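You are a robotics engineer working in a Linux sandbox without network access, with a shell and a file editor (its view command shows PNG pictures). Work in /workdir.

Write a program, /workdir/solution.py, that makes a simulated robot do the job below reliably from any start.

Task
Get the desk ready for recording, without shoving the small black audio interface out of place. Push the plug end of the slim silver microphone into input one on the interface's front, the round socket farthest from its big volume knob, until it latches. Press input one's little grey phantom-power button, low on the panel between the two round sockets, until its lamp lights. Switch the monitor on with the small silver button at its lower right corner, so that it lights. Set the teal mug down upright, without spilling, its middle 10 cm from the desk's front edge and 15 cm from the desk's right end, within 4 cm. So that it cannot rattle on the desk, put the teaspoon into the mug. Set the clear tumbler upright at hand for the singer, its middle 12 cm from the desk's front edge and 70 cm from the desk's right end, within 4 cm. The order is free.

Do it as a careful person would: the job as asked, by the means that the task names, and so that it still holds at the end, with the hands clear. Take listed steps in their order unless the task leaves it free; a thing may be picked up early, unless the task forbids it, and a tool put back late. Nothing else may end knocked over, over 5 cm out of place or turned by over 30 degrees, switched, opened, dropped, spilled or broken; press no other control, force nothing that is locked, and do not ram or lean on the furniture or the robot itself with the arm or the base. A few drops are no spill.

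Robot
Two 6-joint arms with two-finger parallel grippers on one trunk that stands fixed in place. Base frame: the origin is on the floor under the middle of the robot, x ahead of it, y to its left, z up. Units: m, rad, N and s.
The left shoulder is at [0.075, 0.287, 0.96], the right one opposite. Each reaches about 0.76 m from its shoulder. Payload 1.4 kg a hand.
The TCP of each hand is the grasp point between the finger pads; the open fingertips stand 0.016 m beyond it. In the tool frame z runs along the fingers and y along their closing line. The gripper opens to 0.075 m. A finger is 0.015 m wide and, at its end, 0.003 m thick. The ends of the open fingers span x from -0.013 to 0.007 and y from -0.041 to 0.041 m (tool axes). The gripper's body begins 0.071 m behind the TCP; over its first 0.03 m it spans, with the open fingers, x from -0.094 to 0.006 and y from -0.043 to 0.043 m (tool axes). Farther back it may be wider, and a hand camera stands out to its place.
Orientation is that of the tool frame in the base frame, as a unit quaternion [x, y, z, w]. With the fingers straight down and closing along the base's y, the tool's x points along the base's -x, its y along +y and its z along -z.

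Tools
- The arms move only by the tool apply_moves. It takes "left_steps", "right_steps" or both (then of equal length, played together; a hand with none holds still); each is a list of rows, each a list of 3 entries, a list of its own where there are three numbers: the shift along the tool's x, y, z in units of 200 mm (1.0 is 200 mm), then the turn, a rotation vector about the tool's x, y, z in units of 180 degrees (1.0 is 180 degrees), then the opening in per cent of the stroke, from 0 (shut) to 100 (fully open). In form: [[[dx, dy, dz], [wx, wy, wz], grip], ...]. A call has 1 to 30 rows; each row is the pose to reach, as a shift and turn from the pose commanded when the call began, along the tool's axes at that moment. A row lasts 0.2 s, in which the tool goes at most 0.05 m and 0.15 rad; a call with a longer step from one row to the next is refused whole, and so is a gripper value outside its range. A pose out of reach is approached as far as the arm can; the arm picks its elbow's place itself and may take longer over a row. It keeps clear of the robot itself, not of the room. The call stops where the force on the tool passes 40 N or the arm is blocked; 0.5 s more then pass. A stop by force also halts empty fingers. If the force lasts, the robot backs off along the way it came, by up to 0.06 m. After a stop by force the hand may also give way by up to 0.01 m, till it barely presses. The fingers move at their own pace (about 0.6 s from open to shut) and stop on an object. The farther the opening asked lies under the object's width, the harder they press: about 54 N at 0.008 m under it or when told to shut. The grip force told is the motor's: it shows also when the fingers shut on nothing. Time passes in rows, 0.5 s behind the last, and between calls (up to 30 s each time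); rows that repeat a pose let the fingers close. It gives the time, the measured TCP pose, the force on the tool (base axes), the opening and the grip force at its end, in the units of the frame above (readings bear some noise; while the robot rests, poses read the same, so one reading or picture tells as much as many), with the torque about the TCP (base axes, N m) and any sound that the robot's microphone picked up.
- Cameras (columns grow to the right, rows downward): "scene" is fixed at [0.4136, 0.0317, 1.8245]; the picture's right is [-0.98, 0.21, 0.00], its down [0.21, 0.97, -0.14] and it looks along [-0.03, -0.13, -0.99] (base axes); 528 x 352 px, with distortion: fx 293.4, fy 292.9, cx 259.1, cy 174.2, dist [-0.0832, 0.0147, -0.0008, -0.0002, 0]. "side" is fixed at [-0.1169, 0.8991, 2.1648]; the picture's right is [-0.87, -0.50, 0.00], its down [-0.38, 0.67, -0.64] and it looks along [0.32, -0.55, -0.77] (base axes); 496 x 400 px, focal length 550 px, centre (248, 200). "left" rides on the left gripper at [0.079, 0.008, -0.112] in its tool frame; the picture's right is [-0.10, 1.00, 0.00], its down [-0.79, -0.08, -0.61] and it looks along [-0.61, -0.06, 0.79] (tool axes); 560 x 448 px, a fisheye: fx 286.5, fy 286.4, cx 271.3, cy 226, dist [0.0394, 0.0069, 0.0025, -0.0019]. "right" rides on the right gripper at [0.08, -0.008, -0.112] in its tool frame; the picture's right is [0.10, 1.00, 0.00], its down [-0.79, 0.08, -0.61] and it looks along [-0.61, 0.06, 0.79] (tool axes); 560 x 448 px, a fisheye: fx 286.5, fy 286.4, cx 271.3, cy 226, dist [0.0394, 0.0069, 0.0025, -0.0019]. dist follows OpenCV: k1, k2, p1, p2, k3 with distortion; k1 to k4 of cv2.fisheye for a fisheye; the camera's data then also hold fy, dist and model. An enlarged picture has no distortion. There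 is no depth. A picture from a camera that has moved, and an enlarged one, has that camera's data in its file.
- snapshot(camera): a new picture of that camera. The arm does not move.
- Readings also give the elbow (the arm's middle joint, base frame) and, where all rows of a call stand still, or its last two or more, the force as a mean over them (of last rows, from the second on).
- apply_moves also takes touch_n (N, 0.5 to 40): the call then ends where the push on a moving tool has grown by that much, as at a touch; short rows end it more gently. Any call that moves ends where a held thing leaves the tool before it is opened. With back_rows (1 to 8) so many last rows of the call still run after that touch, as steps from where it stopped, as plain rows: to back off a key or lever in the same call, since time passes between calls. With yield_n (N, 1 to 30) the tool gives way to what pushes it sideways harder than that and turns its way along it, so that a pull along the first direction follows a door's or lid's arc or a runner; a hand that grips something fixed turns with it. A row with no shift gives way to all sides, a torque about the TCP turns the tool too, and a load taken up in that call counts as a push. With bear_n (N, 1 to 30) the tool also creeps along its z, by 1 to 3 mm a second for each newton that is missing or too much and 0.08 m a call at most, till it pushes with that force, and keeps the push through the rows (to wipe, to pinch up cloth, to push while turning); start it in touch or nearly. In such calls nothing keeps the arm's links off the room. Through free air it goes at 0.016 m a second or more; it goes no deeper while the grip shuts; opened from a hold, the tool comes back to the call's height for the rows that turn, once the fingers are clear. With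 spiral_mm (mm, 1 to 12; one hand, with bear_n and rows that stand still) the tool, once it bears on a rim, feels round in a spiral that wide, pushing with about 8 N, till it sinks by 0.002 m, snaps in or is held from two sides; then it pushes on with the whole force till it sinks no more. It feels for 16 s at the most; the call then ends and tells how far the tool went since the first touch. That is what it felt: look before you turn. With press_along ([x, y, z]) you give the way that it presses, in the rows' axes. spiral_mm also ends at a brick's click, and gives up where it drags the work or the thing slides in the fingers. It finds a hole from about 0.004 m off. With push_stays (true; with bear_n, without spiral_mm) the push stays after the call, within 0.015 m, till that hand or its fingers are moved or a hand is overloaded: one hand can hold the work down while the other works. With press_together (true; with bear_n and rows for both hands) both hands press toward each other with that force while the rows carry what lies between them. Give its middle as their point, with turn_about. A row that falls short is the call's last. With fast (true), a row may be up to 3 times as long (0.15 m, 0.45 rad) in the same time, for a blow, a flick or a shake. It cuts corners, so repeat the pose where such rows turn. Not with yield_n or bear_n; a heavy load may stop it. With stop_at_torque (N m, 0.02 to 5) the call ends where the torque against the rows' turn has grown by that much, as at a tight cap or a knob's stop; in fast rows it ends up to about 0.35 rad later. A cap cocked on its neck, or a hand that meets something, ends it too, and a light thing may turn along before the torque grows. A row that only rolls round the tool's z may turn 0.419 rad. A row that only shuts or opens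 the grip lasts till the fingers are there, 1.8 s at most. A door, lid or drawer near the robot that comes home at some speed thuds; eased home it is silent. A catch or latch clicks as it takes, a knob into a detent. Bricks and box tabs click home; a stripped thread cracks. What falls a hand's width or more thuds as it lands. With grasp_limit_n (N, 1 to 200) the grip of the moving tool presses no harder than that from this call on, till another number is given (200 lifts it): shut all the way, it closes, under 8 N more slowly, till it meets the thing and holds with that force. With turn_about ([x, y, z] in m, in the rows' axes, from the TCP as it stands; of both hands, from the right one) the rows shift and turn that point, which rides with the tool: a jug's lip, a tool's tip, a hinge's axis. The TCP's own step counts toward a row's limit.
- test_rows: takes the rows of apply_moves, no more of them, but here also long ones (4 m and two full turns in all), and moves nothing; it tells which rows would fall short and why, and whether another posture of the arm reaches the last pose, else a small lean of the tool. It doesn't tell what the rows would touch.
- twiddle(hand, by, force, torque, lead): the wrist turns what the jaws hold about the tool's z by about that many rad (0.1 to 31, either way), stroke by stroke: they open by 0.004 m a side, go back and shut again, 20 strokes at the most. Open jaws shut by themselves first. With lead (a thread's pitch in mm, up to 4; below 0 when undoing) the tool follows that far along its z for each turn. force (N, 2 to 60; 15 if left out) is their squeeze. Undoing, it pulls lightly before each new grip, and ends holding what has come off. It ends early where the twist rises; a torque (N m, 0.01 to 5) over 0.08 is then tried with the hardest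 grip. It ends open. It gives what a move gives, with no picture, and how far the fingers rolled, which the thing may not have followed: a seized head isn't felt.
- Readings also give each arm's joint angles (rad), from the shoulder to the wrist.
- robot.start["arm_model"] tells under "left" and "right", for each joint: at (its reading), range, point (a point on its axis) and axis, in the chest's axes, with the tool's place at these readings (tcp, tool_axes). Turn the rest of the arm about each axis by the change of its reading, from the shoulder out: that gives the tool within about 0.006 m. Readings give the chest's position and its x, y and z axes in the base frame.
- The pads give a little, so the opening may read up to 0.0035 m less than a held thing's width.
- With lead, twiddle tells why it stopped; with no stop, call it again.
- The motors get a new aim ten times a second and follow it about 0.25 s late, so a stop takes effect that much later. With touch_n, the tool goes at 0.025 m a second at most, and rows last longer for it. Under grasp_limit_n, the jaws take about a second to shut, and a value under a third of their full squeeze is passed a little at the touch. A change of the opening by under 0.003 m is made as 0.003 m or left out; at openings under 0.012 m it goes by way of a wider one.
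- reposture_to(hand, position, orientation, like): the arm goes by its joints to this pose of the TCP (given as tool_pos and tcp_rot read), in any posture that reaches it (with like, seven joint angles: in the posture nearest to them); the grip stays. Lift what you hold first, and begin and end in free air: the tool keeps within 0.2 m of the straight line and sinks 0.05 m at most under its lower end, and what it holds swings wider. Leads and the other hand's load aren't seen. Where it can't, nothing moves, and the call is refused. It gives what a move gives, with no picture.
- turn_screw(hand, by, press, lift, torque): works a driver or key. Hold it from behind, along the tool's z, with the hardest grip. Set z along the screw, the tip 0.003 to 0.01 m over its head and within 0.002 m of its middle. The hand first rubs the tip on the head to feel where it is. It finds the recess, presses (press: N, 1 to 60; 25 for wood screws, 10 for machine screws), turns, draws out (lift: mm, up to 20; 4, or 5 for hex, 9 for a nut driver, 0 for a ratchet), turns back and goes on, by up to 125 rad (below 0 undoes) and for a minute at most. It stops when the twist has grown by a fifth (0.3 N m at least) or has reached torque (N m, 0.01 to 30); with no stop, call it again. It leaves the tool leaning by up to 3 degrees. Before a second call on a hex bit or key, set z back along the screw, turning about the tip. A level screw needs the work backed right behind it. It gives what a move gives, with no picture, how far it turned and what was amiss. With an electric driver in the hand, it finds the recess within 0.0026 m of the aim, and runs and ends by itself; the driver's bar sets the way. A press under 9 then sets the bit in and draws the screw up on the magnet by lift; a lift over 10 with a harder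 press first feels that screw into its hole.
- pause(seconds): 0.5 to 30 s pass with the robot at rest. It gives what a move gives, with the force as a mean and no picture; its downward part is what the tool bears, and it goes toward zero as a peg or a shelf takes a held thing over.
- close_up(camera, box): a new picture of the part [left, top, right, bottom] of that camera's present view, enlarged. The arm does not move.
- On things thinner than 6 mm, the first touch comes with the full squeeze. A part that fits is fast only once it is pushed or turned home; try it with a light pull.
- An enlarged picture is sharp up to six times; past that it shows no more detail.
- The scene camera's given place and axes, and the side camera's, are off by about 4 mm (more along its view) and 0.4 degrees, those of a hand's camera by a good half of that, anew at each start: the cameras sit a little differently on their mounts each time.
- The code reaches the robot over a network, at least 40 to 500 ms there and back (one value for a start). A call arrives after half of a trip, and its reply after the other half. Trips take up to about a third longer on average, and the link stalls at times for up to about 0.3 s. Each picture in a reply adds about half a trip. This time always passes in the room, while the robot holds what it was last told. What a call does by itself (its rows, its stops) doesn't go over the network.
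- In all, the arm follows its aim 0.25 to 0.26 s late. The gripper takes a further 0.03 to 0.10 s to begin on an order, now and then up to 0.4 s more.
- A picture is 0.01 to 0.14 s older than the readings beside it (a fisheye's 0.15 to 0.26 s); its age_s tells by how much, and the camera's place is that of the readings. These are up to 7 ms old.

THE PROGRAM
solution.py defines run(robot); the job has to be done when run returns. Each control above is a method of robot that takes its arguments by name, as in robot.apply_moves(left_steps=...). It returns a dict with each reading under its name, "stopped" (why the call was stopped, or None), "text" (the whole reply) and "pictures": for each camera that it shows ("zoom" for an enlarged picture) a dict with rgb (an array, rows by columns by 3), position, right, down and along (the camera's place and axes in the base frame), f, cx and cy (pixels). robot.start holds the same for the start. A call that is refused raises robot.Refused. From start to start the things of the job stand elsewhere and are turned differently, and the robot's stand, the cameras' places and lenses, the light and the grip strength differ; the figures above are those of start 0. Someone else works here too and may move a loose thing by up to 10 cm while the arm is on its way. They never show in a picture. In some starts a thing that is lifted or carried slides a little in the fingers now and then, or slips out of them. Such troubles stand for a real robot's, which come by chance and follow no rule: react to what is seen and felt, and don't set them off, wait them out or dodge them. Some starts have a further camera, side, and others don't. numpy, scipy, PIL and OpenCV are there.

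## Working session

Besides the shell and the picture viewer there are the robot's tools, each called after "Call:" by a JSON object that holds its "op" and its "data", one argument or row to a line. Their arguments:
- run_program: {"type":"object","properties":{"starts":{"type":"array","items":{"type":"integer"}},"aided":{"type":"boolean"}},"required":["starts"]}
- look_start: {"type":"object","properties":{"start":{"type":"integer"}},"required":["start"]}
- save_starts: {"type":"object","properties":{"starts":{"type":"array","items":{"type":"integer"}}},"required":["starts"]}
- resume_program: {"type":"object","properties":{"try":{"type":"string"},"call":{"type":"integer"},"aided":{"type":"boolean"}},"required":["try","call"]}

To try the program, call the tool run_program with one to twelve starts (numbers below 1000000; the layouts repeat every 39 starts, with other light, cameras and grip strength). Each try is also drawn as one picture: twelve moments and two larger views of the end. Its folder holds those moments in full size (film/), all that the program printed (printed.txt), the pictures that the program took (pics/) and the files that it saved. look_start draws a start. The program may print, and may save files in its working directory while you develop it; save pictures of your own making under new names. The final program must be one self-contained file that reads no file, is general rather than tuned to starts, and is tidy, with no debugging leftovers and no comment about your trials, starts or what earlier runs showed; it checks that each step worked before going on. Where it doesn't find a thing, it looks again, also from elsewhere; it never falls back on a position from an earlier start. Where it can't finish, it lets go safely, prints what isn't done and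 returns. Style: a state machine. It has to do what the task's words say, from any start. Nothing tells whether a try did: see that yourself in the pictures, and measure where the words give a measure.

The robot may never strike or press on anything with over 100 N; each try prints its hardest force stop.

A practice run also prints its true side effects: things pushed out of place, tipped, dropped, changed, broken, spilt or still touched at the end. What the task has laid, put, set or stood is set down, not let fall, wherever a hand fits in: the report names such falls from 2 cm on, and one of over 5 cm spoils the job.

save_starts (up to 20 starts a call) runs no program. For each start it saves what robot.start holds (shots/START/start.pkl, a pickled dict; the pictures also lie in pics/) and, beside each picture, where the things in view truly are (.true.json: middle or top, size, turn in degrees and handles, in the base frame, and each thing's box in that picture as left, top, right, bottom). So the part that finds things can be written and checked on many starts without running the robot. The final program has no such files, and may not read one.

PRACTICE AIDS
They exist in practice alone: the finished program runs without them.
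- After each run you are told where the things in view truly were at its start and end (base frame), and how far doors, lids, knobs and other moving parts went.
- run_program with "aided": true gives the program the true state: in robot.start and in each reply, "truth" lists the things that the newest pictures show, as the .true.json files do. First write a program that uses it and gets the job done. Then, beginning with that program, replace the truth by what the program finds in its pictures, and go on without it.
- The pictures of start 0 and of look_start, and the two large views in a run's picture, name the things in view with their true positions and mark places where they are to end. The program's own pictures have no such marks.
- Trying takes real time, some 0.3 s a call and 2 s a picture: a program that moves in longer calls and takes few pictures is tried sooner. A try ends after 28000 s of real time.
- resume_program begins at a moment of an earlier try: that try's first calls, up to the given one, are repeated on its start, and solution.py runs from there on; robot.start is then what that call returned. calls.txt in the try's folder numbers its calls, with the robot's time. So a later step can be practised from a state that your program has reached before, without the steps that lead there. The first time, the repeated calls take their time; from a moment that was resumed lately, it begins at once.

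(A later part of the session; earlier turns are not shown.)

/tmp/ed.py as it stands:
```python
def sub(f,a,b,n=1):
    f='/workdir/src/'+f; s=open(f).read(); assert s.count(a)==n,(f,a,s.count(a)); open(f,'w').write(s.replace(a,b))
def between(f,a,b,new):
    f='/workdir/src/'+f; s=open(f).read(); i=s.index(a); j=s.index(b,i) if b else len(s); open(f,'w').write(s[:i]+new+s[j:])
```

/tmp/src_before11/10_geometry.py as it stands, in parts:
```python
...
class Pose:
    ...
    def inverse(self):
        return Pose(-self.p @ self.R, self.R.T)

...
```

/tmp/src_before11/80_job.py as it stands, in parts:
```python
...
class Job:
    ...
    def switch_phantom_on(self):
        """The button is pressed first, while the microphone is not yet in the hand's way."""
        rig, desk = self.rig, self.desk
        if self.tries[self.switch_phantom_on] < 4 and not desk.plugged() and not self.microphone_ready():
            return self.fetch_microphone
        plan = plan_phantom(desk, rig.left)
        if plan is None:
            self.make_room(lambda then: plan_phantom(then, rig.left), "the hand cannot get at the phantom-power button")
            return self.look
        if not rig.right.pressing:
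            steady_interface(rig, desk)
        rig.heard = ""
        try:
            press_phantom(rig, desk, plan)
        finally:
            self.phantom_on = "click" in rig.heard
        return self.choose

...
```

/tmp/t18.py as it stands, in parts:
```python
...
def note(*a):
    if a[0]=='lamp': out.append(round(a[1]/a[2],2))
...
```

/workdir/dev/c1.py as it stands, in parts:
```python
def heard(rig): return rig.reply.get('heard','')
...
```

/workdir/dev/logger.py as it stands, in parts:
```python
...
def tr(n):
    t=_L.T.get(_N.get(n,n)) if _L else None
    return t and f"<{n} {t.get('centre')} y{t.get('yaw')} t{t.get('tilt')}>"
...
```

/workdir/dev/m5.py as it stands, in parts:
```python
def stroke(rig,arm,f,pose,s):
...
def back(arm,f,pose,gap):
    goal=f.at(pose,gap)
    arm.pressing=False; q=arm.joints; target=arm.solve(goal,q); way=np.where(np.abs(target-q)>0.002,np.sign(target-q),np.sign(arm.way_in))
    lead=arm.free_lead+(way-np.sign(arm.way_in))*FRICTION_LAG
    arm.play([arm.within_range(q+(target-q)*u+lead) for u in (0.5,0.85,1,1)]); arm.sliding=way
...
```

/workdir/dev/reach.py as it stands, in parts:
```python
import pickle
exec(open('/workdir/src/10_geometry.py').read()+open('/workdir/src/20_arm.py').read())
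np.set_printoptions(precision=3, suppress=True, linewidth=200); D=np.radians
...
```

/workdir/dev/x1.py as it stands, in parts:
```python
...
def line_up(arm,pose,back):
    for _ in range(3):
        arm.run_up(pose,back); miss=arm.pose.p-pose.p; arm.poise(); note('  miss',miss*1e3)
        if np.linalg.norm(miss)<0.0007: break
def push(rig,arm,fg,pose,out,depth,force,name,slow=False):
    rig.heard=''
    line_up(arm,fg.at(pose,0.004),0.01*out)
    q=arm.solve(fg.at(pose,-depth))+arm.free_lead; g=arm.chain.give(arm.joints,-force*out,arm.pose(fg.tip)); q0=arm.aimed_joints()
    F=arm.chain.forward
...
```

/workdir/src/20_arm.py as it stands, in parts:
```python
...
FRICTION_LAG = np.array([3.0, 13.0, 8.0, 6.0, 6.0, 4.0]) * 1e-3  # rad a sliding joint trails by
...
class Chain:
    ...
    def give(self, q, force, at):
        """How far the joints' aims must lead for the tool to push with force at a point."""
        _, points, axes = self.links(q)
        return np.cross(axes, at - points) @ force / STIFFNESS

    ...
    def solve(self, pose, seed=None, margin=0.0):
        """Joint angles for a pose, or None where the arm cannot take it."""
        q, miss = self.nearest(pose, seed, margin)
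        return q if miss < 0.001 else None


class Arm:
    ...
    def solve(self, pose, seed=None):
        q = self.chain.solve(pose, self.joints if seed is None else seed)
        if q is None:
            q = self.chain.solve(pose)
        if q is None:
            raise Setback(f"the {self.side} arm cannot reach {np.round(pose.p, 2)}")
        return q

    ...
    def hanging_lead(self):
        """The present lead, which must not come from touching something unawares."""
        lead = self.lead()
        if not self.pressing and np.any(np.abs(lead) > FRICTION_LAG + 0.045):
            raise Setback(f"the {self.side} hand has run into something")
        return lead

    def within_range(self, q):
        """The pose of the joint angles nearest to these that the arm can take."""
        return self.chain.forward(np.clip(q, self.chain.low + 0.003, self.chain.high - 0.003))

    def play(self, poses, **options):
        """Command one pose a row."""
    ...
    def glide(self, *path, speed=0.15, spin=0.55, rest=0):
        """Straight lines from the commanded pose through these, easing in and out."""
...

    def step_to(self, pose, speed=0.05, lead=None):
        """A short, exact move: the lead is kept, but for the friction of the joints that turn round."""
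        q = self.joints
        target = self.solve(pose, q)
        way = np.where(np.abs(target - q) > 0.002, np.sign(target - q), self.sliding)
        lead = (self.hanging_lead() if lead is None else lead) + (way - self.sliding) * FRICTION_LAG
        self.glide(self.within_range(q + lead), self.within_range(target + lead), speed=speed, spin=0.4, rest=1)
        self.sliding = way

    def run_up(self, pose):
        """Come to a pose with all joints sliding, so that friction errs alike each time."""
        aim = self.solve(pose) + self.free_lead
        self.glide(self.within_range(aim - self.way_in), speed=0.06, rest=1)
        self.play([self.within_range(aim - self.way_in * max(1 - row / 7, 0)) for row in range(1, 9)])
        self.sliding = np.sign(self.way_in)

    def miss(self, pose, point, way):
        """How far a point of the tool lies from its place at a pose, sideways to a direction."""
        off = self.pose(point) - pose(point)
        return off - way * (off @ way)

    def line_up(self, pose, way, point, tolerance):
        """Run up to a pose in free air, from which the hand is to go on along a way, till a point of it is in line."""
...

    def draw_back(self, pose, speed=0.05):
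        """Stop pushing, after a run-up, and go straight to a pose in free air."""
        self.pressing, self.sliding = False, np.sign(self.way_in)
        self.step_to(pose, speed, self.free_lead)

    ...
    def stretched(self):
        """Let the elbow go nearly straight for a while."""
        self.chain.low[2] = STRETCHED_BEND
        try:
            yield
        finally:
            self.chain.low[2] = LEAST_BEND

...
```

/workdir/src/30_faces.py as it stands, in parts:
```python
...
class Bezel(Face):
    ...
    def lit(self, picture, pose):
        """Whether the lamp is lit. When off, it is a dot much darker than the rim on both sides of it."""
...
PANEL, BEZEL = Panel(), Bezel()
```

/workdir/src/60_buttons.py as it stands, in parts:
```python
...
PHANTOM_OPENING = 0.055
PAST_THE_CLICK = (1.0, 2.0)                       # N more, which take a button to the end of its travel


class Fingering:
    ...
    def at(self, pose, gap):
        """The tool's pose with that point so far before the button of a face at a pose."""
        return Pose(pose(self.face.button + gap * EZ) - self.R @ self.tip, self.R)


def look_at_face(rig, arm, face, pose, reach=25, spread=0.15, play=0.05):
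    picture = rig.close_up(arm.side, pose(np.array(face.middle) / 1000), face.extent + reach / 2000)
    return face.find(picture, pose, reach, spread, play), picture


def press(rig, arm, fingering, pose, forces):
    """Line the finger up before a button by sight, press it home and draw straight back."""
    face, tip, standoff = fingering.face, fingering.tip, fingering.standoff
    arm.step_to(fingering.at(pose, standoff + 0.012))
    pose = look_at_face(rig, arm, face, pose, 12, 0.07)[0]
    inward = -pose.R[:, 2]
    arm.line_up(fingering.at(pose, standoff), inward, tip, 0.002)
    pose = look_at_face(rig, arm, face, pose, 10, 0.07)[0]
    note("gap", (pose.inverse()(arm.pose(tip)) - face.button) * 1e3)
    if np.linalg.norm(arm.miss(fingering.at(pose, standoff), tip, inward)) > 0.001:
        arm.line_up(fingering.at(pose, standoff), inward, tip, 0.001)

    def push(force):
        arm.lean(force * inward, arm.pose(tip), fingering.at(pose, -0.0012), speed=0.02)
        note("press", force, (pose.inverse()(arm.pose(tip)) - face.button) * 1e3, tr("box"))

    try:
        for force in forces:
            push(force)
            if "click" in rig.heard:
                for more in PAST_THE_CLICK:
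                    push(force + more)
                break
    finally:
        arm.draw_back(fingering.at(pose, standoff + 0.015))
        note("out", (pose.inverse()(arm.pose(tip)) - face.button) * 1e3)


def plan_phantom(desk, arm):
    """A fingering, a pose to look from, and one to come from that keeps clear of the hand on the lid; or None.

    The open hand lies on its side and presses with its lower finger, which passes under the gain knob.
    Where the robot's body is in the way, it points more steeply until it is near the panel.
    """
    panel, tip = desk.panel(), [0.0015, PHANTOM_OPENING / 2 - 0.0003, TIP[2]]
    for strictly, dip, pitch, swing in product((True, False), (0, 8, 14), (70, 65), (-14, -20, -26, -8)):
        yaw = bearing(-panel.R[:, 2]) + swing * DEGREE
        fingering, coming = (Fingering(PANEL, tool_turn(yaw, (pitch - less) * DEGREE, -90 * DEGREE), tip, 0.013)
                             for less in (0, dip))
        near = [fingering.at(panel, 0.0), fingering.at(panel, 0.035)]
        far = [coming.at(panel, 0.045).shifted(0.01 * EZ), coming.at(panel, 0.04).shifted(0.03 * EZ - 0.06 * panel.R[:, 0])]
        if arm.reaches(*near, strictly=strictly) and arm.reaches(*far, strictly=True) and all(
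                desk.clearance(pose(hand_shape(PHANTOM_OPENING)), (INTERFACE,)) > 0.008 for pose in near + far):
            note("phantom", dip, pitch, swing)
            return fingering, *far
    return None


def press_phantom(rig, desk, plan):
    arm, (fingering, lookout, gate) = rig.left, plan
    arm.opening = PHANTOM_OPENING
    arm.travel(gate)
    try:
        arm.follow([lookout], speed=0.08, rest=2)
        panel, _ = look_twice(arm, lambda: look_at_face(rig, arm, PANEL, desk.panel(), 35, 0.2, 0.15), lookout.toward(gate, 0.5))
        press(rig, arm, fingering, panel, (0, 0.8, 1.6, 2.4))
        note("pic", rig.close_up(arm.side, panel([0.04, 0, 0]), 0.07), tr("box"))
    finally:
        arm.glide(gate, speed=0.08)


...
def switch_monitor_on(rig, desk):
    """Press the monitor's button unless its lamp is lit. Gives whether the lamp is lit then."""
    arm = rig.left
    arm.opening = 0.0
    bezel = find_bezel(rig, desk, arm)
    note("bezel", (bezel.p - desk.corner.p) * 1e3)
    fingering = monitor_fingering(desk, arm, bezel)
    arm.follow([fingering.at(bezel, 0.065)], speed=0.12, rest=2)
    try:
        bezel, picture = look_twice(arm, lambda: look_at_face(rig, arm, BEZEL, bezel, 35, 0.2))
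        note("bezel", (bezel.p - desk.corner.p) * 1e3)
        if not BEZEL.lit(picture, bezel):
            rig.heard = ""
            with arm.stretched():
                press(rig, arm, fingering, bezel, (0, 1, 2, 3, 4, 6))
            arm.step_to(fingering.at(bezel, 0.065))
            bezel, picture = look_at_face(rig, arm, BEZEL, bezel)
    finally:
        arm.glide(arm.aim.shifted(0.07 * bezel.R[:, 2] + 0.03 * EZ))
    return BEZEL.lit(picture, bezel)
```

```bash
cd /workdir; cat /tmp/ed.py; cat > /tmp/e1.py <<'E'
exec(open('/tmp/ed.py').read())
between('20_arm.py','    def step_to(self','    def run_up(self','''    def step_to(self, pose, speed=0.05, lead=None, brisk=False):
        """A short, exact move: the lead is kept, but for the friction of the joints that turn round."""
        q = self.joints
        target = self.solve(pose, q)
        way = np.where(np.abs(target - q) > 0.002, np.sign(target - q), self.sliding)
        lead = (self.hanging_lead() if lead is None else lead) + (way - self.sliding) * FRICTION_LAG
        if brisk:
            self.play([self.within_range(q + share * (target - q) + lead) for share in (0.5, 0.85, 1, 1)])
        else:
            self.glide(self.within_range(q + lead), self.within_range(target + lead), speed=speed, spin=0.4, rest=1)
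        self.sliding = way

''')
sub('20_arm.py','''    def draw_back(self, pose, speed=0.05):''','''    def draw_back(self, pose, **pace):''')
sub('20_arm.py','''        self.step_to(pose, speed, self.free_lead)''','''        self.step_to(pose, lead=self.free_lead, **pace)''')
sub('60_buttons.py','''PAST_THE_CLICK = (1.0, 2.0)                       # N more, which take a button to the end of its travel
''','''
# The rows of a finger's stroke: its gap to the button (mm) and its push (N).
STROKE_IN = ((2, 0), (1.2, 0), (0.6, 0), (0.1, 0.1), (-0.3, 0.2), (-0.5, 0.3), (-1, 1.3), (-1.4, 2.2), (-1.9, 3.2))
STROKE_DEEPER = ((-2.4, 4), (-2.9, 4.7))
''')
between('60_buttons.py','def press(rig','def plan_phantom','''def stroke(arm, fingering, pose, rows):
    """Take the finger through these gaps and pushes, and hold it at the last."""
    button, inward, aims = pose(fingering.face.button), -pose.R[:, 2], []
    for gap, force in rows:
        q = arm.solve(fingering.at(pose, gap / 1000))
        aims.append(arm.within_range(q + arm.free_lead + arm.chain.give(q, force * inward, button)))
    arm.pressing = True
    arm.play(aims + aims[-1:] * 2)
    note("press", force, (pose.inverse()(arm.pose(fingering.tip)) - fingering.face.button) * 1e3, tr("box"))


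def press(rig, arm, fingering, pose):
    """Line the finger up before a button by sight, press it home and draw straight back.

    A button that lingers at its click may switch twice. So the finger touches it gently, but then presses
    in one go and leaves briskly.
    """
    face, tip, standoff = fingering.face, fingering.tip, fingering.standoff
    arm.step_to(fingering.at(pose, standoff + 0.012))
    pose = look_at_face(rig, arm, face, pose, 12, 0.07)[0]
    inward = -pose.R[:, 2]
    arm.line_up(fingering.at(pose, standoff), inward, tip, 0.002)
    pose = look_at_face(rig, arm, face, pose, 10, 0.07)[0]
    note("gap", (pose.inverse()(arm.pose(tip)) - face.button) * 1e3)
    if np.linalg.norm(arm.miss(fingering.at(pose, standoff), tip, inward)) > 0.001:
        arm.line_up(fingering.at(pose, standoff), inward, tip, 0.001)
    nearing = [(gap, 0) for gap in np.arange(1000 * standoff - 2.5, 2.9, -2.5)]
    try:
        stroke(arm, fingering, pose, [*nearing, *STROKE_IN])
        if "click" not in rig.heard:
            stroke(arm, fingering, pose, STROKE_DEEPER)
    finally:
        arm.draw_back(fingering.at(pose, standoff + 0.015), brisk=True)
        note("out", (pose.inverse()(arm.pose(tip)) - face.button) * 1e3)


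''')
sub('60_buttons.py','press(rig, arm, fingering, panel, (0, 0.8, 1.6, 2.4))','press(rig, arm, fingering, panel)')
sub('60_buttons.py','''        if not BEZEL.lit(picture, bezel):
            rig.heard = ""
            with arm.stretched():
                press(rig, arm, fingering, bezel, (0, 1, 2, 3, 4, 6))
''','''        for _ in range(3):
            if BEZEL.lit(picture, bezel):
                break
            rig.heard = ""
            with arm.stretched():
                press(rig, arm, fingering, bezel)
''')
sub('80_job.py','''            self.phantom_on = "click" in rig.heard
''','''            self.phantom_on = rig.heard.count("click") % 2 == 1
''')
sub('80_job.py','''"""The button is pressed first, while the microphone is not yet in the hand's way."""''','''"""Press the button while the microphone is not yet in the hand's way. Each click switches it over."""''')
E
python3 /tmp/e1.py; python3 -c "
import numpy as np
print(np.arange(13-2.5,3,-2.5), np.arange(1000*0.013-2.5,2.9,-2.5), np.arange(28-2.5,2.9,-2.5), np.arange(20-2.5,3,-2.5))"; grep -n "draw_back" src/*.py
```

```text
def sub(f,a,b,n=1):
    f='/workdir/src/'+f; s=open(f).read(); assert s.count(a)==n,(f,a,s.count(a)); open(f,'w').write(s.replace(a,b))
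def between(f,a,b,new):
    f='/workdir/src/'+f; s=open(f).read(); i=s.index(a); j=s.index(b,i) if b else len(s); open(f,'w').write(s[:i]+new+s[j:])
[10.5  8.   5.5] [10.5  8.   5.5  3. ] [25.5 23.  20.5 18.  15.5 13.  10.5  8.   5.5  3. ] [17.5 15.  12.5 10.   7.5  5. ]
src/20_arm.py:311:    def draw_back(self, pose, **pace):
src/60_buttons.py:61:        arm.draw_back(fingering.at(pose, standoff + 0.015), brisk=True)
src/65_plugging.py:196:                self.arm.draw_back(self.hand(0.004))
src/65_plugging.py:233:            self.arm.draw_back(self.arm.pose.shifted((0.025 - self.gap) * self.out), speed=0.03)
```

```bash
cd /workdir; sed -i 's/np.arange(1000 \* standoff - 2.5, 2.9, -2.5)/np.arange(1000 * standoff - 2.5, 4, -2.5)/' src/60_buttons.py; tools/mk.sh dev/main.py; python3 -c "print([l+39*6 for l in (34,37,33,11,19,1,2,3,4,5,18,22)])"
```

```text
[268, 271, 267, 245, 253, 235, 236, 237, 238, 239, 252, 256]
```

Call:
{"op": "run_program", "data": {
  "starts": [268,271,267,245,253,235,236,237,238,239,252,256],
  "aided": true
}}

```text
start 268: the program ran to its end; ended at 446 s after 273 calls; force stops 0; side effects: none; picture: runs/062_start268/film.png
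truly, at the start (base frame, m): audio interface middle [0.609, -0.111, 0.761], turned -79.0 degrees; mug middle [0.504, -0.374, 0.775], turned 147.0 degrees; desk front top [0.435, 0.2, 0.728], turned -90.0 degrees; teaspoon middle [0.38, -0.225, 0.735], turned -31.0 degrees; tumbler middle [0.528, 0.205, 0.774], turned 95.0 degrees; condenser microphone middle [0.382, 0.15, 0.738], turned -90.0 degrees; monitor mix knob middle [0.541, -0.119, 0.779], turned to 135.0 degrees (shut 0.0, open 270.0); input two gain knob middle [0.537, -0.101, 0.78], turned to 0.0 degrees (shut 0.0, open 270.0); main volume knob middle [0.552, -0.189, 0.776], turned to 45.0 degrees (shut 0.0, open 270.0); input one gain knob middle [0.528, -0.058, 0.779], turned to 0.0 degrees (shut 0.0, open 270.0); headphone volume knob middle [0.56, -0.217, 0.783], turned to 0.0 degrees (shut 0.0, open 270.0); headphone plug middle [0.565, -0.217, 0.755], turned -79.0 degrees; memory card middle [0.596, 0.132, 0.729], turned -78.0 degrees
truly, at the end (base frame, m): audio interface middle [0.605, -0.11, 0.763], turned -80.0 degrees; mug middle [0.395, -0.312, 0.775], turned 151.0 degrees; desk front top [0.435, 0.2, 0.728], turned -90.0 degrees; teaspoon middle [0.425, -0.323, 0.795], turned 176.0 degrees; tumbler middle [0.426, 0.232, 0.774], turned 94.0 degrees
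truly, parts that move: monitor mix knob turns from 0 (shut) to 270 (open) degrees: 135 at the start, 135 to 135 on the way, 135 at the end; input two gain knob turns from 0 (shut) to 270 (open) degrees: 0 at the start, 0 to 0 on the way, 0 at the end; main volume knob turns from 0 (shut) to 270 (open) degrees: 45 at the start, 45 to 45 on the way, 45 at the end; input one gain knob turns from 0 (shut) to 270 (open) degrees: 0 at the start, 0 to 0 on the way, 0 at the end; headphone volume knob turns from 0 (shut) to 270 (open) degrees: 0 at the start, 0 to 0 on the way, 0 at the end; right speaker power switch turns from -11 (shut) to 11 (open) degrees: -11 at the start, -11 to -11 on the way, -11 at the end; enter key slides from 0 (shut) to 2 (open) mm: -0 at the start, -0 to -0 on the way, -0 at the end; metronome weight slides from 0 (shut) to 70 (open) mm: 35 at the start, 35 to 35 on the way, 35 at the end
The desk is ready for recording.

start 271: the program ran to its end; ended at 496 s after 335 calls; force stops 0; side effects: none; picture: runs/062_start271/film.png
truly, at the start (base frame, m): audio interface middle [0.555, -0.007, 0.761], turned -84.0 degrees; mug middle [0.483, -0.299, 0.775], turned 27.0 degrees; desk front top [0.385, 0.3, 0.728], turned -90.0 degrees; teaspoon middle [0.357, -0.148, 0.735], turned -23.0 degrees; tumbler middle [0.496, 0.41, 0.774], turned -156.0 degrees; condenser microphone middle [0.332, 0.25, 0.738], turned -90.0 degrees; input one gain knob middle [0.48, 0.053, 0.78], turned to 0.0 degrees (shut 0.0, open 270.0); headphone volume knob middle [0.497, -0.108, 0.783], turned to 0.0 degrees (shut 0.0, open 270.0); main volume knob middle [0.492, -0.079, 0.776], turned to 45.0 degrees (shut 0.0, open 270.0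); monitor mix knob middle [0.487, -0.008, 0.78], turned to 135.0 degrees (shut 0.0, open 270.0); input two gain knob middle [0.484, 0.01, 0.781], turned to 0.0 degrees (shut 0.0, open 270.0); headphone plug middle [0.502, -0.108, 0.755], turned -84.0 degrees; memory card middle [0.546, 0.232, 0.729], turned -78.0 degrees
truly, at the end (base frame, m): audio interface middle [0.547, -0.009, 0.752], turned -85.0 degrees; mug middle [0.365, -0.216, 0.775], turned 25.0 degrees; desk front top [0.385, 0.3, 0.728], turned -90.0 degrees; teaspoon middle [0.362, -0.225, 0.794], turned -168.0 degrees; tumbler middle [0.364, 0.319, 0.774], turned -154.0 degrees
truly, parts that move: input one gain knob turns from 0 (shut) to 270 (open) degrees: 0 at the start, 0 to 0 on the way, 0 at the end; headphone volume knob turns from 0 (shut) to 270 (open) degrees: 0 at the start, 0 to 0 on the way, 0 at the end; main volume knob turns from 0 (shut) to 270 (open) degrees: 45 at the start, 45 to 45 on the way, 45 at the end; monitor mix knob turns from 0 (shut) to 270 (open) degrees: 135 at the start, 135 to 135 on the way, 135 at the end; input two gain knob turns from 0 (shut) to 270 (open) degrees: 0 at the start, 0 to 0 on the way, 0 at the end; monitor power button slides from 0 (shut) to 2 (open) mm: -0 at the start, -0 to 1.5 on the way, -0 at the end; metronome weight slides from 0 (shut) to 70 (open) mm: 35 at the start, 35 to 35 on the way, 35 at the end; right speaker power switch turns from -11 (shut) to 11 (open) degrees: -11 at the start, -11 to -11 on the way, -11 at the end
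put_spoon_in_mug: the teaspoon is not in sight
put_spoon_in_mug: the teaspoon is not in sight
The desk is ready for recording.

start 267: the program ran to its end; ended at 384 s after 248 calls; force stops 0; side effects: none; picture: runs/062_start267/film.png
truly, at the start (base frame, m): audio interface middle [0.555, -0.007, 0.761], turned -84.0 degrees; mug middle [0.428, -0.191, 0.775], turned -117.0 degrees; desk front top [0.385, 0.3, 0.728], turned -90.0 degrees; teaspoon middle [0.414, 0.007, 0.735], turned 82.0 degrees; tumbler middle [0.441, 0.456, 0.774], turned -131.0 degrees; condenser microphone middle [0.332, 0.25, 0.738], turned -90.0 degrees; input one gain knob middle [0.48, 0.053, 0.78], turned to 0.0 degrees (shut 0.0, open 270.0); monitor mix knob middle [0.487, -0.009, 0.78], turned to 135.0 degrees (shut 0.0, open 270.0); headphone volume knob middle [0.497, -0.108, 0.783], turned to 0.0 degrees (shut 0.0, open 270.0); main volume knob middle [0.492, -0.079, 0.776], turned to 45.0 degrees (shut 0.0, open 270.0); input two gain knob middle [0.484, 0.01, 0.781], turned to 0.0 degrees (shut 0.0, open 270.0); headphone plug middle [0.502, -0.108, 0.755], turned -84.0 degrees; memory card middle [0.546, 0.232, 0.729], turned -78.0 degrees; enter key middle [0.584, 0.29, 0.736], slid to -0.0 (shut 0.0, open 0.002); keypad point key middle [0.584, 0.308, 0.736], slid to -0.0 (shut 0.0, open 0.002); keypad equals key middle [0.603, 0.291, 0.738], slid to -0.0 (shut 0.0, open 0.002)
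truly, at the end (base frame, m): audio interface middle [0.55, -0.004, 0.763], turned -85.0 degrees; mug middle [0.35, -0.224, 0.775], turned -119.0 degrees; desk front top [0.385, 0.3, 0.728], turned -90.0 degrees; teaspoon middle [0.378, -0.203, 0.798], turned -168.0 degrees; tumbler middle [0.364, 0.322, 0.774], turned -130.0 degrees
truly, parts that move: input one gain knob turns from 0 (shut) to 270 (open) degrees: 0 at the start, 0 to 0 on the way, 0 at the end; monitor mix knob turns from 0 (shut) to 270 (open) degrees: 135 at the start, 135 to 135 on the way, 135 at the end; headphone volume knob turns from 0 (shut) to 270 (open) degrees: 0 at the start, 0 to 0 on the way, 0 at the end; main volume knob turns from 0 (shut) to 270 (open) degrees: 45 at the start, 45 to 45 on the way, 45 at the end; input two gain knob turns from 0 (shut) to 270 (open) degrees: 0 at the start, 0 to 0 on the way, 0 at the end; enter key slides from 0 (shut) to 2 (open) mm: -0 at the start, -0 to -0 on the way, -0 at the end; keypad point key slides from 0 (shut) to 2 (open) mm: -0 at the start, -0 to -0 on the way, -0 at the end; keypad equals key slides from 0 (shut) to 2 (open) mm: -0 at the start, -0 to -0 on the way, -0 at the end
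The desk is ready for recording.

start 245: the program ran to its end; ended at 990 s after 645 calls; force stops 0; side effects: none; picture: runs/062_start245/film.png
truly, at the start (base frame, m): audio interface middle [0.655, -0.057, 0.761], turned -84.0 degrees; mug middle [0.424, -0.318, 0.775], turned 165.0 degrees; desk front top [0.485, 0.25, 0.728], turned -90.0 degrees; teaspoon middle [0.413, -0.222, 0.735], turned 11.0 degrees; tumbler middle [0.526, 0.374, 0.774], turned 73.0 degrees; condenser microphone middle [0.432, 0.2, 0.738], turned -90.0 degrees; headphone volume knob middle [0.597, -0.158, 0.783], turned to 0.0 degrees (shut 0.0, open 270.0); main volume knob middle [0.592, -0.129, 0.776], turned to 45.0 degrees (shut 0.0, open 270.0); monitor mix knob middle [0.587, -0.059, 0.78], turned to 135.0 degrees (shut 0.0, open 270.0); headphone plug middle [0.602, -0.158, 0.755], turned -84.0 degrees
truly, at the end (base frame, m): audio interface middle [0.652, -0.055, 0.763], turned -86.0 degrees; mug middle [0.446, -0.272, 0.775], turned 164.0 degrees; desk front top [0.485, 0.25, 0.728], turned -90.0 degrees; teaspoon middle [0.439, -0.27, 0.8], turned -28.0 degrees; tumbler middle [0.474, 0.279, 0.774], turned 75.0 degrees
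truly, parts that move: headphone volume knob turns from 0 (shut) to 270 (open) degrees: 0 at the start, 0 to 0 on the way, 0 at the end; main volume knob turns from 0 (shut) to 270 (open) degrees: 45 at the start, 45 to 45 on the way, 45 at the end; monitor mix knob turns from 0 (shut) to 270 (open) degrees: 135 at the start, 135 to 135 on the way, 135 at the end; monitor power button slides from 0 (shut) to 2 (open) mm: -0 at the start, -0 to 1.5 on the way, -0 at the end; input one phantom power button slides from 0 (shut) to 2 (open) mm: -0 at the start, -0 to 1.5 on the way, -0 at the end; right speaker power switch turns from -11 (shut) to 11 (open) degrees: -11 at the start, -11 to -11 on the way, -11 at the end; metronome weight slides from 0 (shut) to 70 (open) mm: 35 at the start, 35 to 35 on the way, 35 at the end; metronome pendulum turns from 0 (shut) to 32 (open) degrees: 0 at the start, 0 to 0 on the way, 0 at the end
put_spoon_in_mug: the right arm stopped early: out of reach
put_spoon_in_mug: the teaspoon is not in sight
put_spoon_in_mug: the teaspoon is not in sight
put_spoon_in_mug: the teaspoon is not in sight
put_spoon_in_mug: the teaspoon is not in sight
put_spoon_in_mug: the teaspoon is not in sight
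put_spoon_in_mug: the teaspoon is not in sight
The desk is ready for recording.

start 253: the program ran to its end; ended at 333 s after 217 calls; force stops 0; side effects: none; picture: runs/062_start253/film.png
truly, at the start (base frame, m): audio interface middle [0.655, -0.057, 0.761], turned -84.0 degrees; mug middle [0.477, -0.313, 0.775], turned 1.0 degrees; desk front top [0.485, 0.25, 0.728], turned -90.0 degrees; teaspoon middle [0.471, -0.093, 0.735], turned -113.0 degrees; tumbler middle [0.594, 0.249, 0.774], turned -151.0 degrees; condenser microphone middle [0.432, 0.2, 0.738], turned -90.0 degrees; input one gain knob middle [0.58, 0.003, 0.78], turned to 0.0 degrees (shut 0.0, open 270.0); input two gain knob middle [0.584, -0.04, 0.781], turned to 0.0 degrees (shut 0.0, open 270.0); monitor mix knob middle [0.587, -0.059, 0.78], turned to 135.0 degrees (shut 0.0, open 270.0)
truly, at the end (base frame, m): audio interface middle [0.65, -0.054, 0.763], turned -85.0 degrees; mug middle [0.457, -0.267, 0.775], turned 4.0 degrees; desk front top [0.485, 0.25, 0.728], turned -90.0 degrees; teaspoon middle [0.455, -0.268, 0.795], turned -176.0 degrees; tumbler middle [0.466, 0.278, 0.774], turned -147.0 degrees
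truly, parts that move: input one gain knob turns from 0 (shut) to 270 (open) degrees: 0 at the start, 0 to 0 on the way, 0 at the end; input two gain knob turns from 0 (shut) to 270 (open) degrees: 0 at the start, 0 to 0 on the way, 0 at the end; monitor mix knob turns from 0 (shut) to 270 (open) degrees: 135 at the start, 135 to 135 on the way, 135 at the end; main volume knob turns from 0 (shut) to 270 (open) degrees: 45 at the start, 45 to 45 on the way, 45 at the end; headphone volume knob turns from 0 (shut) to 270 (open) degrees: 0 at the start, 0 to 0 on the way, 0 at the end; right speaker power switch turns from -11 (shut) to 11 (open) degrees: -11 at the start, -11 to -11 on the way, -11 at the end; enter key slides from 0 (shut) to 2 (open) mm: -0 at the start, -0 to -0 on the way, -0 at the end; keypad equals key slides from 0 (shut) to 2 (open) mm: -0 at the start, -0 to -0 on the way, -0 at the end
The desk is ready for recording.

start 235: the program ran to its end; ended at 383 s after 247 calls; force stops 0; side effects: none; picture: runs/062_start235/film.png
truly, at the start (base frame, m): audio interface middle [0.559, -0.111, 0.761], turned -79.0 degrees; mug middle [0.496, -0.325, 0.775], turned 83.0 degrees; desk front top [0.385, 0.2, 0.728], turned -90.0 degrees; teaspoon middle [0.347, -0.085, 0.735], turned -48.0 degrees; tumbler middle [0.448, 0.308, 0.774], turned -109.0 degrees; condenser microphone middle [0.332, 0.15, 0.738], turned -90.0 degrees; monitor mix knob middle [0.491, -0.119, 0.779], turned to 135.0 degrees (shut 0.0, open 270.0); input two gain knob middle [0.487, -0.101, 0.78], turned to 0.0 degrees (shut 0.0, open 270.0); input one gain knob middle [0.478, -0.058, 0.779], turned to 0.0 degrees (shut 0.0, open 270.0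); main volume knob middle [0.502, -0.189, 0.776], turned to 45.0 degrees (shut 0.0, open 270.0); headphone volume knob middle [0.51, -0.217, 0.783], turned to 0.0 degrees (shut 0.0, open 270.0); headphone plug middle [0.515, -0.217, 0.755], turned -79.0 degrees; memory card middle [0.546, 0.132, 0.729], turned -78.0 degrees; enter key middle [0.584, 0.19, 0.736], slid to -0.0 (shut 0.0, open 0.002); right speaker power switch middle [0.72, -0.183, 1.109], turned to -11.0 degrees (shut -11.0, open 11.0); keypad point key middle [0.584, 0.208, 0.736], slid to -0.0 (shut 0.0, open 0.002)
truly, at the end (base frame, m): audio interface middle [0.554, -0.109, 0.763], turned -80.0 degrees; mug middle [0.354, -0.308, 0.775], turned 82.0 degrees; desk front top [0.385, 0.2, 0.728], turned -90.0 degrees; teaspoon middle [0.368, -0.329, 0.796], turned 173.0 degrees; tumbler middle [0.371, 0.236, 0.774], turned -113.0 degrees; wireless mouse middle [0.39, 0.62, 0.752], turned -90.0 degrees
truly, parts that move: monitor mix knob turns from 0 (shut) to 270 (open) degrees: 135 at the start, 135 to 135 on the way, 135 at the end; input two gain knob turns from 0 (shut) to 270 (open) degrees: 0 at the start, 0 to 0 on the way, 0 at the end; input one gain knob turns from 0 (shut) to 270 (open) degrees: 0 at the start, 0 to 0 on the way, 0 at the end; main volume knob turns from 0 (shut) to 270 (open) degrees: 45 at the start, 45 to 45 on the way, 45 at the end; headphone volume knob turns from 0 (shut) to 270 (open) degrees: 0 at the start, 0 to 0 on the way, 0 at the end; enter key slides from 0 (shut) to 2 (open) mm: -0 at the start, -0 to -0 on the way, -0 at the end; right speaker power switch turns from -11 (shut) to 11 (open) degrees: -11 at the start, -11 to -11 on the way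, -11 at the end; keypad point key slides from 0 (shut) to 2 (open) mm: -0 at the start, -0 to -0 on the way, -0 at the end
put_spoon_in_mug: the teaspoon is not in sight
The desk is ready for recording.

start 236: the program ran to its end; ended at 334 s after 212 calls; force stops 0; side effects: none; picture: runs/062_start236/film.png
truly, at the start (base frame, m): audio interface middle [0.605, -0.107, 0.761], turned -84.0 degrees; mug middle [0.557, -0.417, 0.775], turned -16.0 degrees; desk front top [0.435, 0.2, 0.728], turned -90.0 degrees; teaspoon middle [0.419, -0.235, 0.735], turned -77.0 degrees; tumbler middle [0.534, 0.169, 0.774], turned 1.0 degrees; condenser microphone middle [0.382, 0.15, 0.738], turned -90.0 degrees; monitor mix knob middle [0.537, -0.109, 0.78], turned to 135.0 degrees (shut 0.0, open 270.0); headphone volume knob middle [0.547, -0.208, 0.783], turned to 0.0 degrees (shut 0.0, open 270.0); main volume knob middle [0.542, -0.179, 0.776], turned to 45.0 degrees (shut 0.0, open 270.0); input two gain knob middle [0.534, -0.09, 0.781], turned to 0.0 degrees (shut 0.0, open 270.0); input one gain knob middle [0.53, -0.047, 0.78], turned to 0.0 degrees (shut 0.0, open 270.0); headphone plug middle [0.552, -0.208, 0.755], turned -84.0 degrees; memory card middle [0.596, 0.132, 0.729], turned -78.0 degrees
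truly, at the end (base frame, m): audio interface middle [0.6, -0.104, 0.763], turned -85.0 degrees; mug middle [0.406, -0.317, 0.775], turned -12.0 degrees; desk front top [0.435, 0.2, 0.728], turned -90.0 degrees; teaspoon middle [0.405, -0.312, 0.796], turned -164.0 degrees; tumbler middle [0.419, 0.226, 0.774], turned -1.0 degrees
truly, parts that move: monitor mix knob turns from 0 (shut) to 270 (open) degrees: 135 at the start, 135 to 135 on the way, 135 at the end; headphone volume knob turns from 0 (shut) to 270 (open) degrees: 0 at the start, 0 to 0 on the way, 0 at the end; main volume knob turns from 0 (shut) to 270 (open) degrees: 45 at the start, 45 to 45 on the way, 45 at the end; input two gain knob turns from 0 (shut) to 270 (open) degrees: 0 at the start, 0 to 0 on the way, 0 at the end; input one gain knob turns from 0 (shut) to 270 (open) degrees: 0 at the start, 0 to 0 on the way, 0 at the end; right speaker power switch turns from -11 (shut) to 11 (open) degrees: -11 at the start, -11 to -11 on the way, -11 at the end; metronome weight slides from 0 (shut) to 70 (open) mm: 35 at the start, 35 to 35 on the way, 35 at the end; metronome pendulum turns from 0 (shut) to 32 (open) degrees: 0 at the start, 0 to 0 on the way, 0 at the end
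The desk is ready for recording.

start 237: the program ran to its end; ended at 609 s after 350 calls; force stops 0; side effects: none; picture: runs/062_start237/film.png
truly, at the start (base frame, m): audio interface middle [0.555, -0.057, 0.761], turned -84.0 degrees; mug middle [0.483, -0.253, 0.775], turned -113.0 degrees; desk front top [0.385, 0.25, 0.728], turned -90.0 degrees; teaspoon middle [0.317, -0.22, 0.735], turned -112.0 degrees; tumbler middle [0.419, 0.319, 0.774], turned 52.0 degrees; condenser microphone middle [0.332, 0.2, 0.738], turned -90.0 degrees; monitor mix knob middle [0.487, -0.059, 0.78], turned to 135.0 degrees (shut 0.0, open 270.0); input one gain knob middle [0.48, 0.003, 0.78], turned to 0.0 degrees (shut 0.0, open 270.0); input two gain knob middle [0.484, -0.04, 0.781], turned to 0.0 degrees (shut 0.0, open 270.0); main volume knob middle [0.492, -0.129, 0.776], turned to 45.0 degrees (shut 0.0, open 270.0); headphone volume knob middle [0.497, -0.158, 0.783], turned to 0.0 degrees (shut 0.0, open 270.0); headphone plug middle [0.502, -0.158, 0.755], turned -84.0 degrees; memory card middle [0.546, 0.182, 0.729], turned -78.0 degrees
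truly, at the end (base frame, m): audio interface middle [0.568, -0.047, 0.751], turned -98.0 degrees; mug middle [0.351, -0.275, 0.775], turned -115.0 degrees; desk front top [0.385, 0.25, 0.728], turned -90.0 degrees; teaspoon middle [0.37, -0.258, 0.794], turned -164.0 degrees; tumbler middle [0.371, 0.283, 0.774], turned 54.0 degrees
truly, parts that move: monitor mix knob turns from 0 (shut) to 270 (open) degrees: 135 at the start, 135 to 135 on the way, 135 at the end; input one gain knob turns from 0 (shut) to 270 (open) degrees: 0 at the start, 0 to 0 on the way, 0 at the end; input two gain knob turns from 0 (shut) to 270 (open) degrees: 0 at the start, 0 to 0 on the way, 0 at the end; main volume knob turns from 0 (shut) to 270 (open) degrees: 45 at the start, 45 to 45 on the way, 45 at the end; headphone volume knob turns from 0 (shut) to 270 (open) degrees: 0 at the start, 0 to 0 on the way, 0 at the end; right speaker power switch turns from -11 (shut) to 11 (open) degrees: -11 at the start, -11 to -11 on the way, -11 at the end; metronome weight slides from 0 (shut) to 70 (open) mm: 35 at the start, 35 to 35 on the way, 35 at the end; metronome pendulum turns from 0 (shut) to 32 (open) degrees: 0 at the start, 0 to 0 on the way, 0 at the end
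plug_in: the plug has not latched
plug_in: the plug has not latched
The desk is ready for recording.

start 238: the program ran to its end; ended at 467 s after 317 calls; force stops 0; side effects: none; picture: runs/062_start238/film.png
truly, at the start (base frame, m): audio interface middle [0.555, -0.057, 0.761], turned -84.0 degrees; mug middle [0.429, -0.234, 0.775], turned -149.0 degrees; desk front top [0.385, 0.25, 0.728], turned -90.0 degrees; teaspoon middle [0.315, -0.277, 0.735], turned 86.0 degrees; tumbler middle [0.484, 0.251, 0.774], turned -27.0 degrees; condenser microphone middle [0.332, 0.2, 0.738], turned -90.0 degrees; input one gain knob middle [0.48, 0.003, 0.78], turned to 0.0 degrees (shut 0.0, open 270.0); input two gain knob middle [0.484, -0.04, 0.781], turned to 0.0 degrees (shut 0.0, open 270.0); monitor mix knob middle [0.487, -0.059, 0.78], turned to 135.0 degrees (shut 0.0, open 270.0); main volume knob middle [0.492, -0.129, 0.776], turned to 45.0 degrees (shut 0.0, open 270.0); memory card middle [0.546, 0.182, 0.729], turned -78.0 degrees; headphone plug middle [0.502, -0.158, 0.755], turned -84.0 degrees; enter key middle [0.584, 0.24, 0.736], slid to -0.0 (shut 0.0, open 0.002)
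truly, at the end (base frame, m): audio interface middle [0.55, -0.056, 0.762], turned -84.0 degrees; mug middle [0.357, -0.279, 0.775], turned -102.0 degrees; desk front top [0.385, 0.25, 0.728], turned -90.0 degrees; teaspoon middle [0.295, -0.27, 0.736], turned 108.0 degrees; tumbler middle [0.366, 0.28, 0.774], turned -30.0 degrees
truly, parts that move: input one gain knob turns from 0 (shut) to 270 (open) degrees: 0 at the start, 0 to 0 on the way, 0 at the end; input two gain knob turns from 0 (shut) to 270 (open) degrees: 0 at the start, 0 to 0 on the way, 0 at the end; monitor mix knob turns from 0 (shut) to 270 (open) degrees: 135 at the start, 135 to 135 on the way, 135 at the end; main volume knob turns from 0 (shut) to 270 (open) degrees: 45 at the start, 45 to 45 on the way, 45 at the end; enter key slides from 0 (shut) to 2 (open) mm: -0 at the start, -0 to -0 on the way, -0 at the end; monitor power button slides from 0 (shut) to 2 (open) mm: -0 at the start, -0 to 1.5 on the way, -0 at the end; input one phantom power button slides from 0 (shut) to 2 (open) mm: -0 at the start, -0 to 1.5 on the way, -0 at the end; right speaker power switch turns from -11 (shut) to 11 (open) degrees: -11 at the start, -11 to -11 on the way, -11 at the end
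put_spoon_in_mug: the right arm stopped early: stopped in row 1 (right hand): the held thing left the tool; the commanded pose is now the measured one
put_spoon_in_mug: the right hand has run into something
put_spoon_in_mug: the right hand has run into something
put_spoon_in_mug: the right hand has run into something
put_spoon_in_mug: the right hand has run into something
put_spoon_in_mug: the right hand has run into something
put_spoon_in_mug: the right hand has run into something
put_spoon_in_mug: the right hand has run into something
Not done: the teaspoon is not in the mug.

start 239: the program ran to its end; ended at 372 s after 238 calls; force stops 0; side effects: phones plug was pushed out of place; picture: runs/062_start239/film.png
truly, at the start (base frame, m): audio interface middle [0.559, -0.061, 0.761], turned -79.0 degrees; mug middle [0.419, -0.274, 0.775], turned -62.0 degrees; desk front top [0.385, 0.25, 0.728], turned -90.0 degrees; teaspoon middle [0.413, -0.045, 0.735], turned -84.0 degrees; tumbler middle [0.533, 0.138, 0.775], turned 98.0 degrees; condenser microphone middle [0.332, 0.2, 0.738], turned -90.0 degrees; monitor mix knob middle [0.491, -0.069, 0.779], turned to 135.0 degrees (shut 0.0, open 270.0); input two gain knob middle [0.487, -0.051, 0.78], turned to 0.0 degrees (shut 0.0, open 270.0); main volume knob middle [0.503, -0.139, 0.776], turned to 45.0 degrees (shut 0.0, open 270.0); headphone volume knob middle [0.51, -0.167, 0.783], turned to 0.0 degrees (shut 0.0, open 270.0); input one gain knob middle [0.478, -0.008, 0.779], turned to 0.0 degrees (shut 0.0, open 270.0); headphone plug middle [0.515, -0.167, 0.755], turned -79.0 degrees; memory card middle [0.546, 0.182, 0.729], turned -78.0 degrees; enter key middle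 [0.584, 0.24, 0.736], slid to -0.0 (shut 0.0, open 0.002); keypad point key middle [0.584, 0.258, 0.736], slid to -0.0 (shut 0.0, open 0.002); keypad zero key middle [0.583, 0.284, 0.736], slid to -0.0 (shut 0.0, open 0.002)
truly, at the end (base frame, m): audio interface middle [0.546, -0.055, 0.752], turned -86.0 degrees; mug middle [0.344, -0.279, 0.775], turned -67.0 degrees; desk front top [0.385, 0.25, 0.728], turned -90.0 degrees; teaspoon middle [0.348, -0.264, 0.794], turned 180.0 degrees; tumbler middle [0.366, 0.282, 0.774], turned 98.0 degrees
truly, parts that move: monitor mix knob turns from 0 (shut) to 270 (open) degrees: 135 at the start, 135 to 135 on the way, 135 at the end; input two gain knob turns from 0 (shut) to 270 (open) degrees: 0 at the start, 0 to 0 on the way, 0 at the end; main volume knob turns from 0 (shut) to 270 (open) degrees: 45 at the start, 45 to 45 on the way, 45 at the end; headphone volume knob turns from 0 (shut) to 270 (open) degrees: 0 at the start, 0 to 0 on the way, 0 at the end; input one gain knob turns from 0 (shut) to 270 (open) degrees: 0 at the start, 0 to 0 on the way, 0 at the end; enter key slides from 0 (shut) to 2 (open) mm: -0 at the start, -0 to -0 on the way, -0 at the end; keypad point key slides from 0 (shut) to 2 (open) mm: -0 at the start, -0 to -0 on the way, -0 at the end; keypad zero key slides from 0 (shut) to 2 (open) mm: -0 at the start, -0 to -0 on the way, -0 at the end
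The desk is ready for recording.

start 252: the program ran to its end; ended at 434 s after 277 calls; force stops 0; side effects: none; picture: runs/062_start252/film.png
truly, at the start (base frame, m): audio interface middle [0.605, -0.007, 0.761], turned -84.0 degrees; mug middle [0.433, -0.293, 0.775], turned -92.0 degrees; desk front top [0.435, 0.3, 0.728], turned -90.0 degrees; teaspoon middle [0.377, -0.151, 0.735], turned 154.0 degrees; tumbler middle [0.524, 0.33, 0.774], turned -156.0 degrees; condenser microphone middle [0.382, 0.25, 0.738], turned -90.0 degrees; input one gain knob middle [0.53, 0.053, 0.78], turned to 0.0 degrees (shut 0.0, open 270.0); monitor mix knob middle [0.537, -0.009, 0.78], turned to 135.0 degrees (shut 0.0, open 270.0); main volume knob middle [0.542, -0.079, 0.776], turned to 45.0 degrees (shut 0.0, open 270.0); headphone plug middle [0.552, -0.108, 0.755], turned -84.0 degrees; memory card middle [0.596, 0.232, 0.729], turned -78.0 degrees
truly, at the end (base frame, m): audio interface middle [0.599, -0.006, 0.751], turned -85.0 degrees; mug middle [0.393, -0.228, 0.775], turned -93.0 degrees; desk front top [0.435, 0.3, 0.728], turned -90.0 degrees; teaspoon middle [0.408, -0.208, 0.795], turned -177.0 degrees; tumbler middle [0.427, 0.327, 0.774], turned -160.0 degrees
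truly, parts that move: input one gain knob turns from 0 (shut) to 270 (open) degrees: 0 at the start, 0 to 0 on the way, 0 at the end; monitor mix knob turns from 0 (shut) to 270 (open) degrees: 135 at the start, 135 to 135 on the way, 135 at the end; main volume knob turns from 0 (shut) to 270 (open) degrees: 45 at the start, 45 to 45 on the way, 45 at the end; right speaker power switch turns from -11 (shut) to 11 (open) degrees: -11 at the start, -11 to -11 on the way, -11 at the end; metronome weight slides from 0 (shut) to 70 (open) mm: 35 at the start, 35 to 35 on the way, 35 at the end; metronome pendulum turns from 0 (shut) to 32 (open) degrees: 0 at the start, 0 to 0 on the way, 0 at the end; headphone volume knob turns from 0 (shut) to 270 (open) degrees: 0 at the start, 0 to 0 on the way, 0 at the end; metronome stop slide slides from 0 (shut) to 20 (open) mm: 0 at the start, 0 to 0 on the way, 0 at the end
The desk is ready for recording.

start 256: the program ran to its end; ended at 418 s after 276 calls; force stops 0; side effects: none; picture: runs/062_start256/film.png
truly, at the start (base frame, m): audio interface middle [0.605, -0.007, 0.761], turned -84.0 degrees; mug middle [0.499, -0.276, 0.775], turned 90.0 degrees; desk front top [0.435, 0.3, 0.728], turned -90.0 degrees; teaspoon middle [0.372, -0.058, 0.735], turned -91.0 degrees; tumbler middle [0.47, 0.391, 0.774], turned 17.0 degrees; condenser microphone middle [0.382, 0.25, 0.738], turned -90.0 degrees; input one gain knob middle [0.53, 0.053, 0.78], turned to 0.0 degrees (shut 0.0, open 270.0); headphone volume knob middle [0.547, -0.108, 0.783], turned to 0.0 degrees (shut 0.0, open 270.0); main volume knob middle [0.542, -0.079, 0.776], turned to 45.0 degrees (shut 0.0, open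 270.0); monitor mix knob middle [0.537, -0.009, 0.78], turned to 135.0 degrees (shut 0.0, open 270.0); input two gain knob middle [0.534, 0.01, 0.781], turned to 0.0 degrees (shut 0.0, open 270.0); headphone plug middle [0.552, -0.108, 0.755], turned -84.0 degrees; memory card middle [0.596, 0.232, 0.729], turned -78.0 degrees
truly, at the end (base frame, m): audio interface middle [0.603, -0.008, 0.751], turned -84.0 degrees; mug middle [0.394, -0.213, 0.775], turned 98.0 degrees; desk front top [0.435, 0.3, 0.728], turned -90.0 degrees; teaspoon middle [0.406, -0.23, 0.792], turned 175.0 degrees; tumbler middle [0.423, 0.329, 0.774], turned 15.0 degrees
truly, parts that move: input one gain knob turns from 0 (shut) to 270 (open) degrees: 0 at the start, 0 to 0 on the way, 0 at the end; headphone volume knob turns from 0 (shut) to 270 (open) degrees: 0 at the start, 0 to 0 on the way, 0 at the end; main volume knob turns from 0 (shut) to 270 (open) degrees: 45 at the start, 45 to 45 on the way, 45 at the end; monitor mix knob turns from 0 (shut) to 270 (open) degrees: 135 at the start, 135 to 135 on the way, 135 at the end; input two gain knob turns from 0 (shut) to 270 (open) degrees: 0 at the start, 0 to 0 on the way, 0 at the end; right speaker power switch turns from -11 (shut) to 11 (open) degrees: -11 at the start, -11 to -11 on the way, -11 at the end; metronome weight slides from 0 (shut) to 70 (open) mm: 35 at the start, 35 to 35 on the way, 35 at the end; metronome pendulum turns from 0 (shut) to 32 (open) degrees: 0 at the start, 0 to 0 on the way, 0 at the end
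The desk is ready for recording.
```

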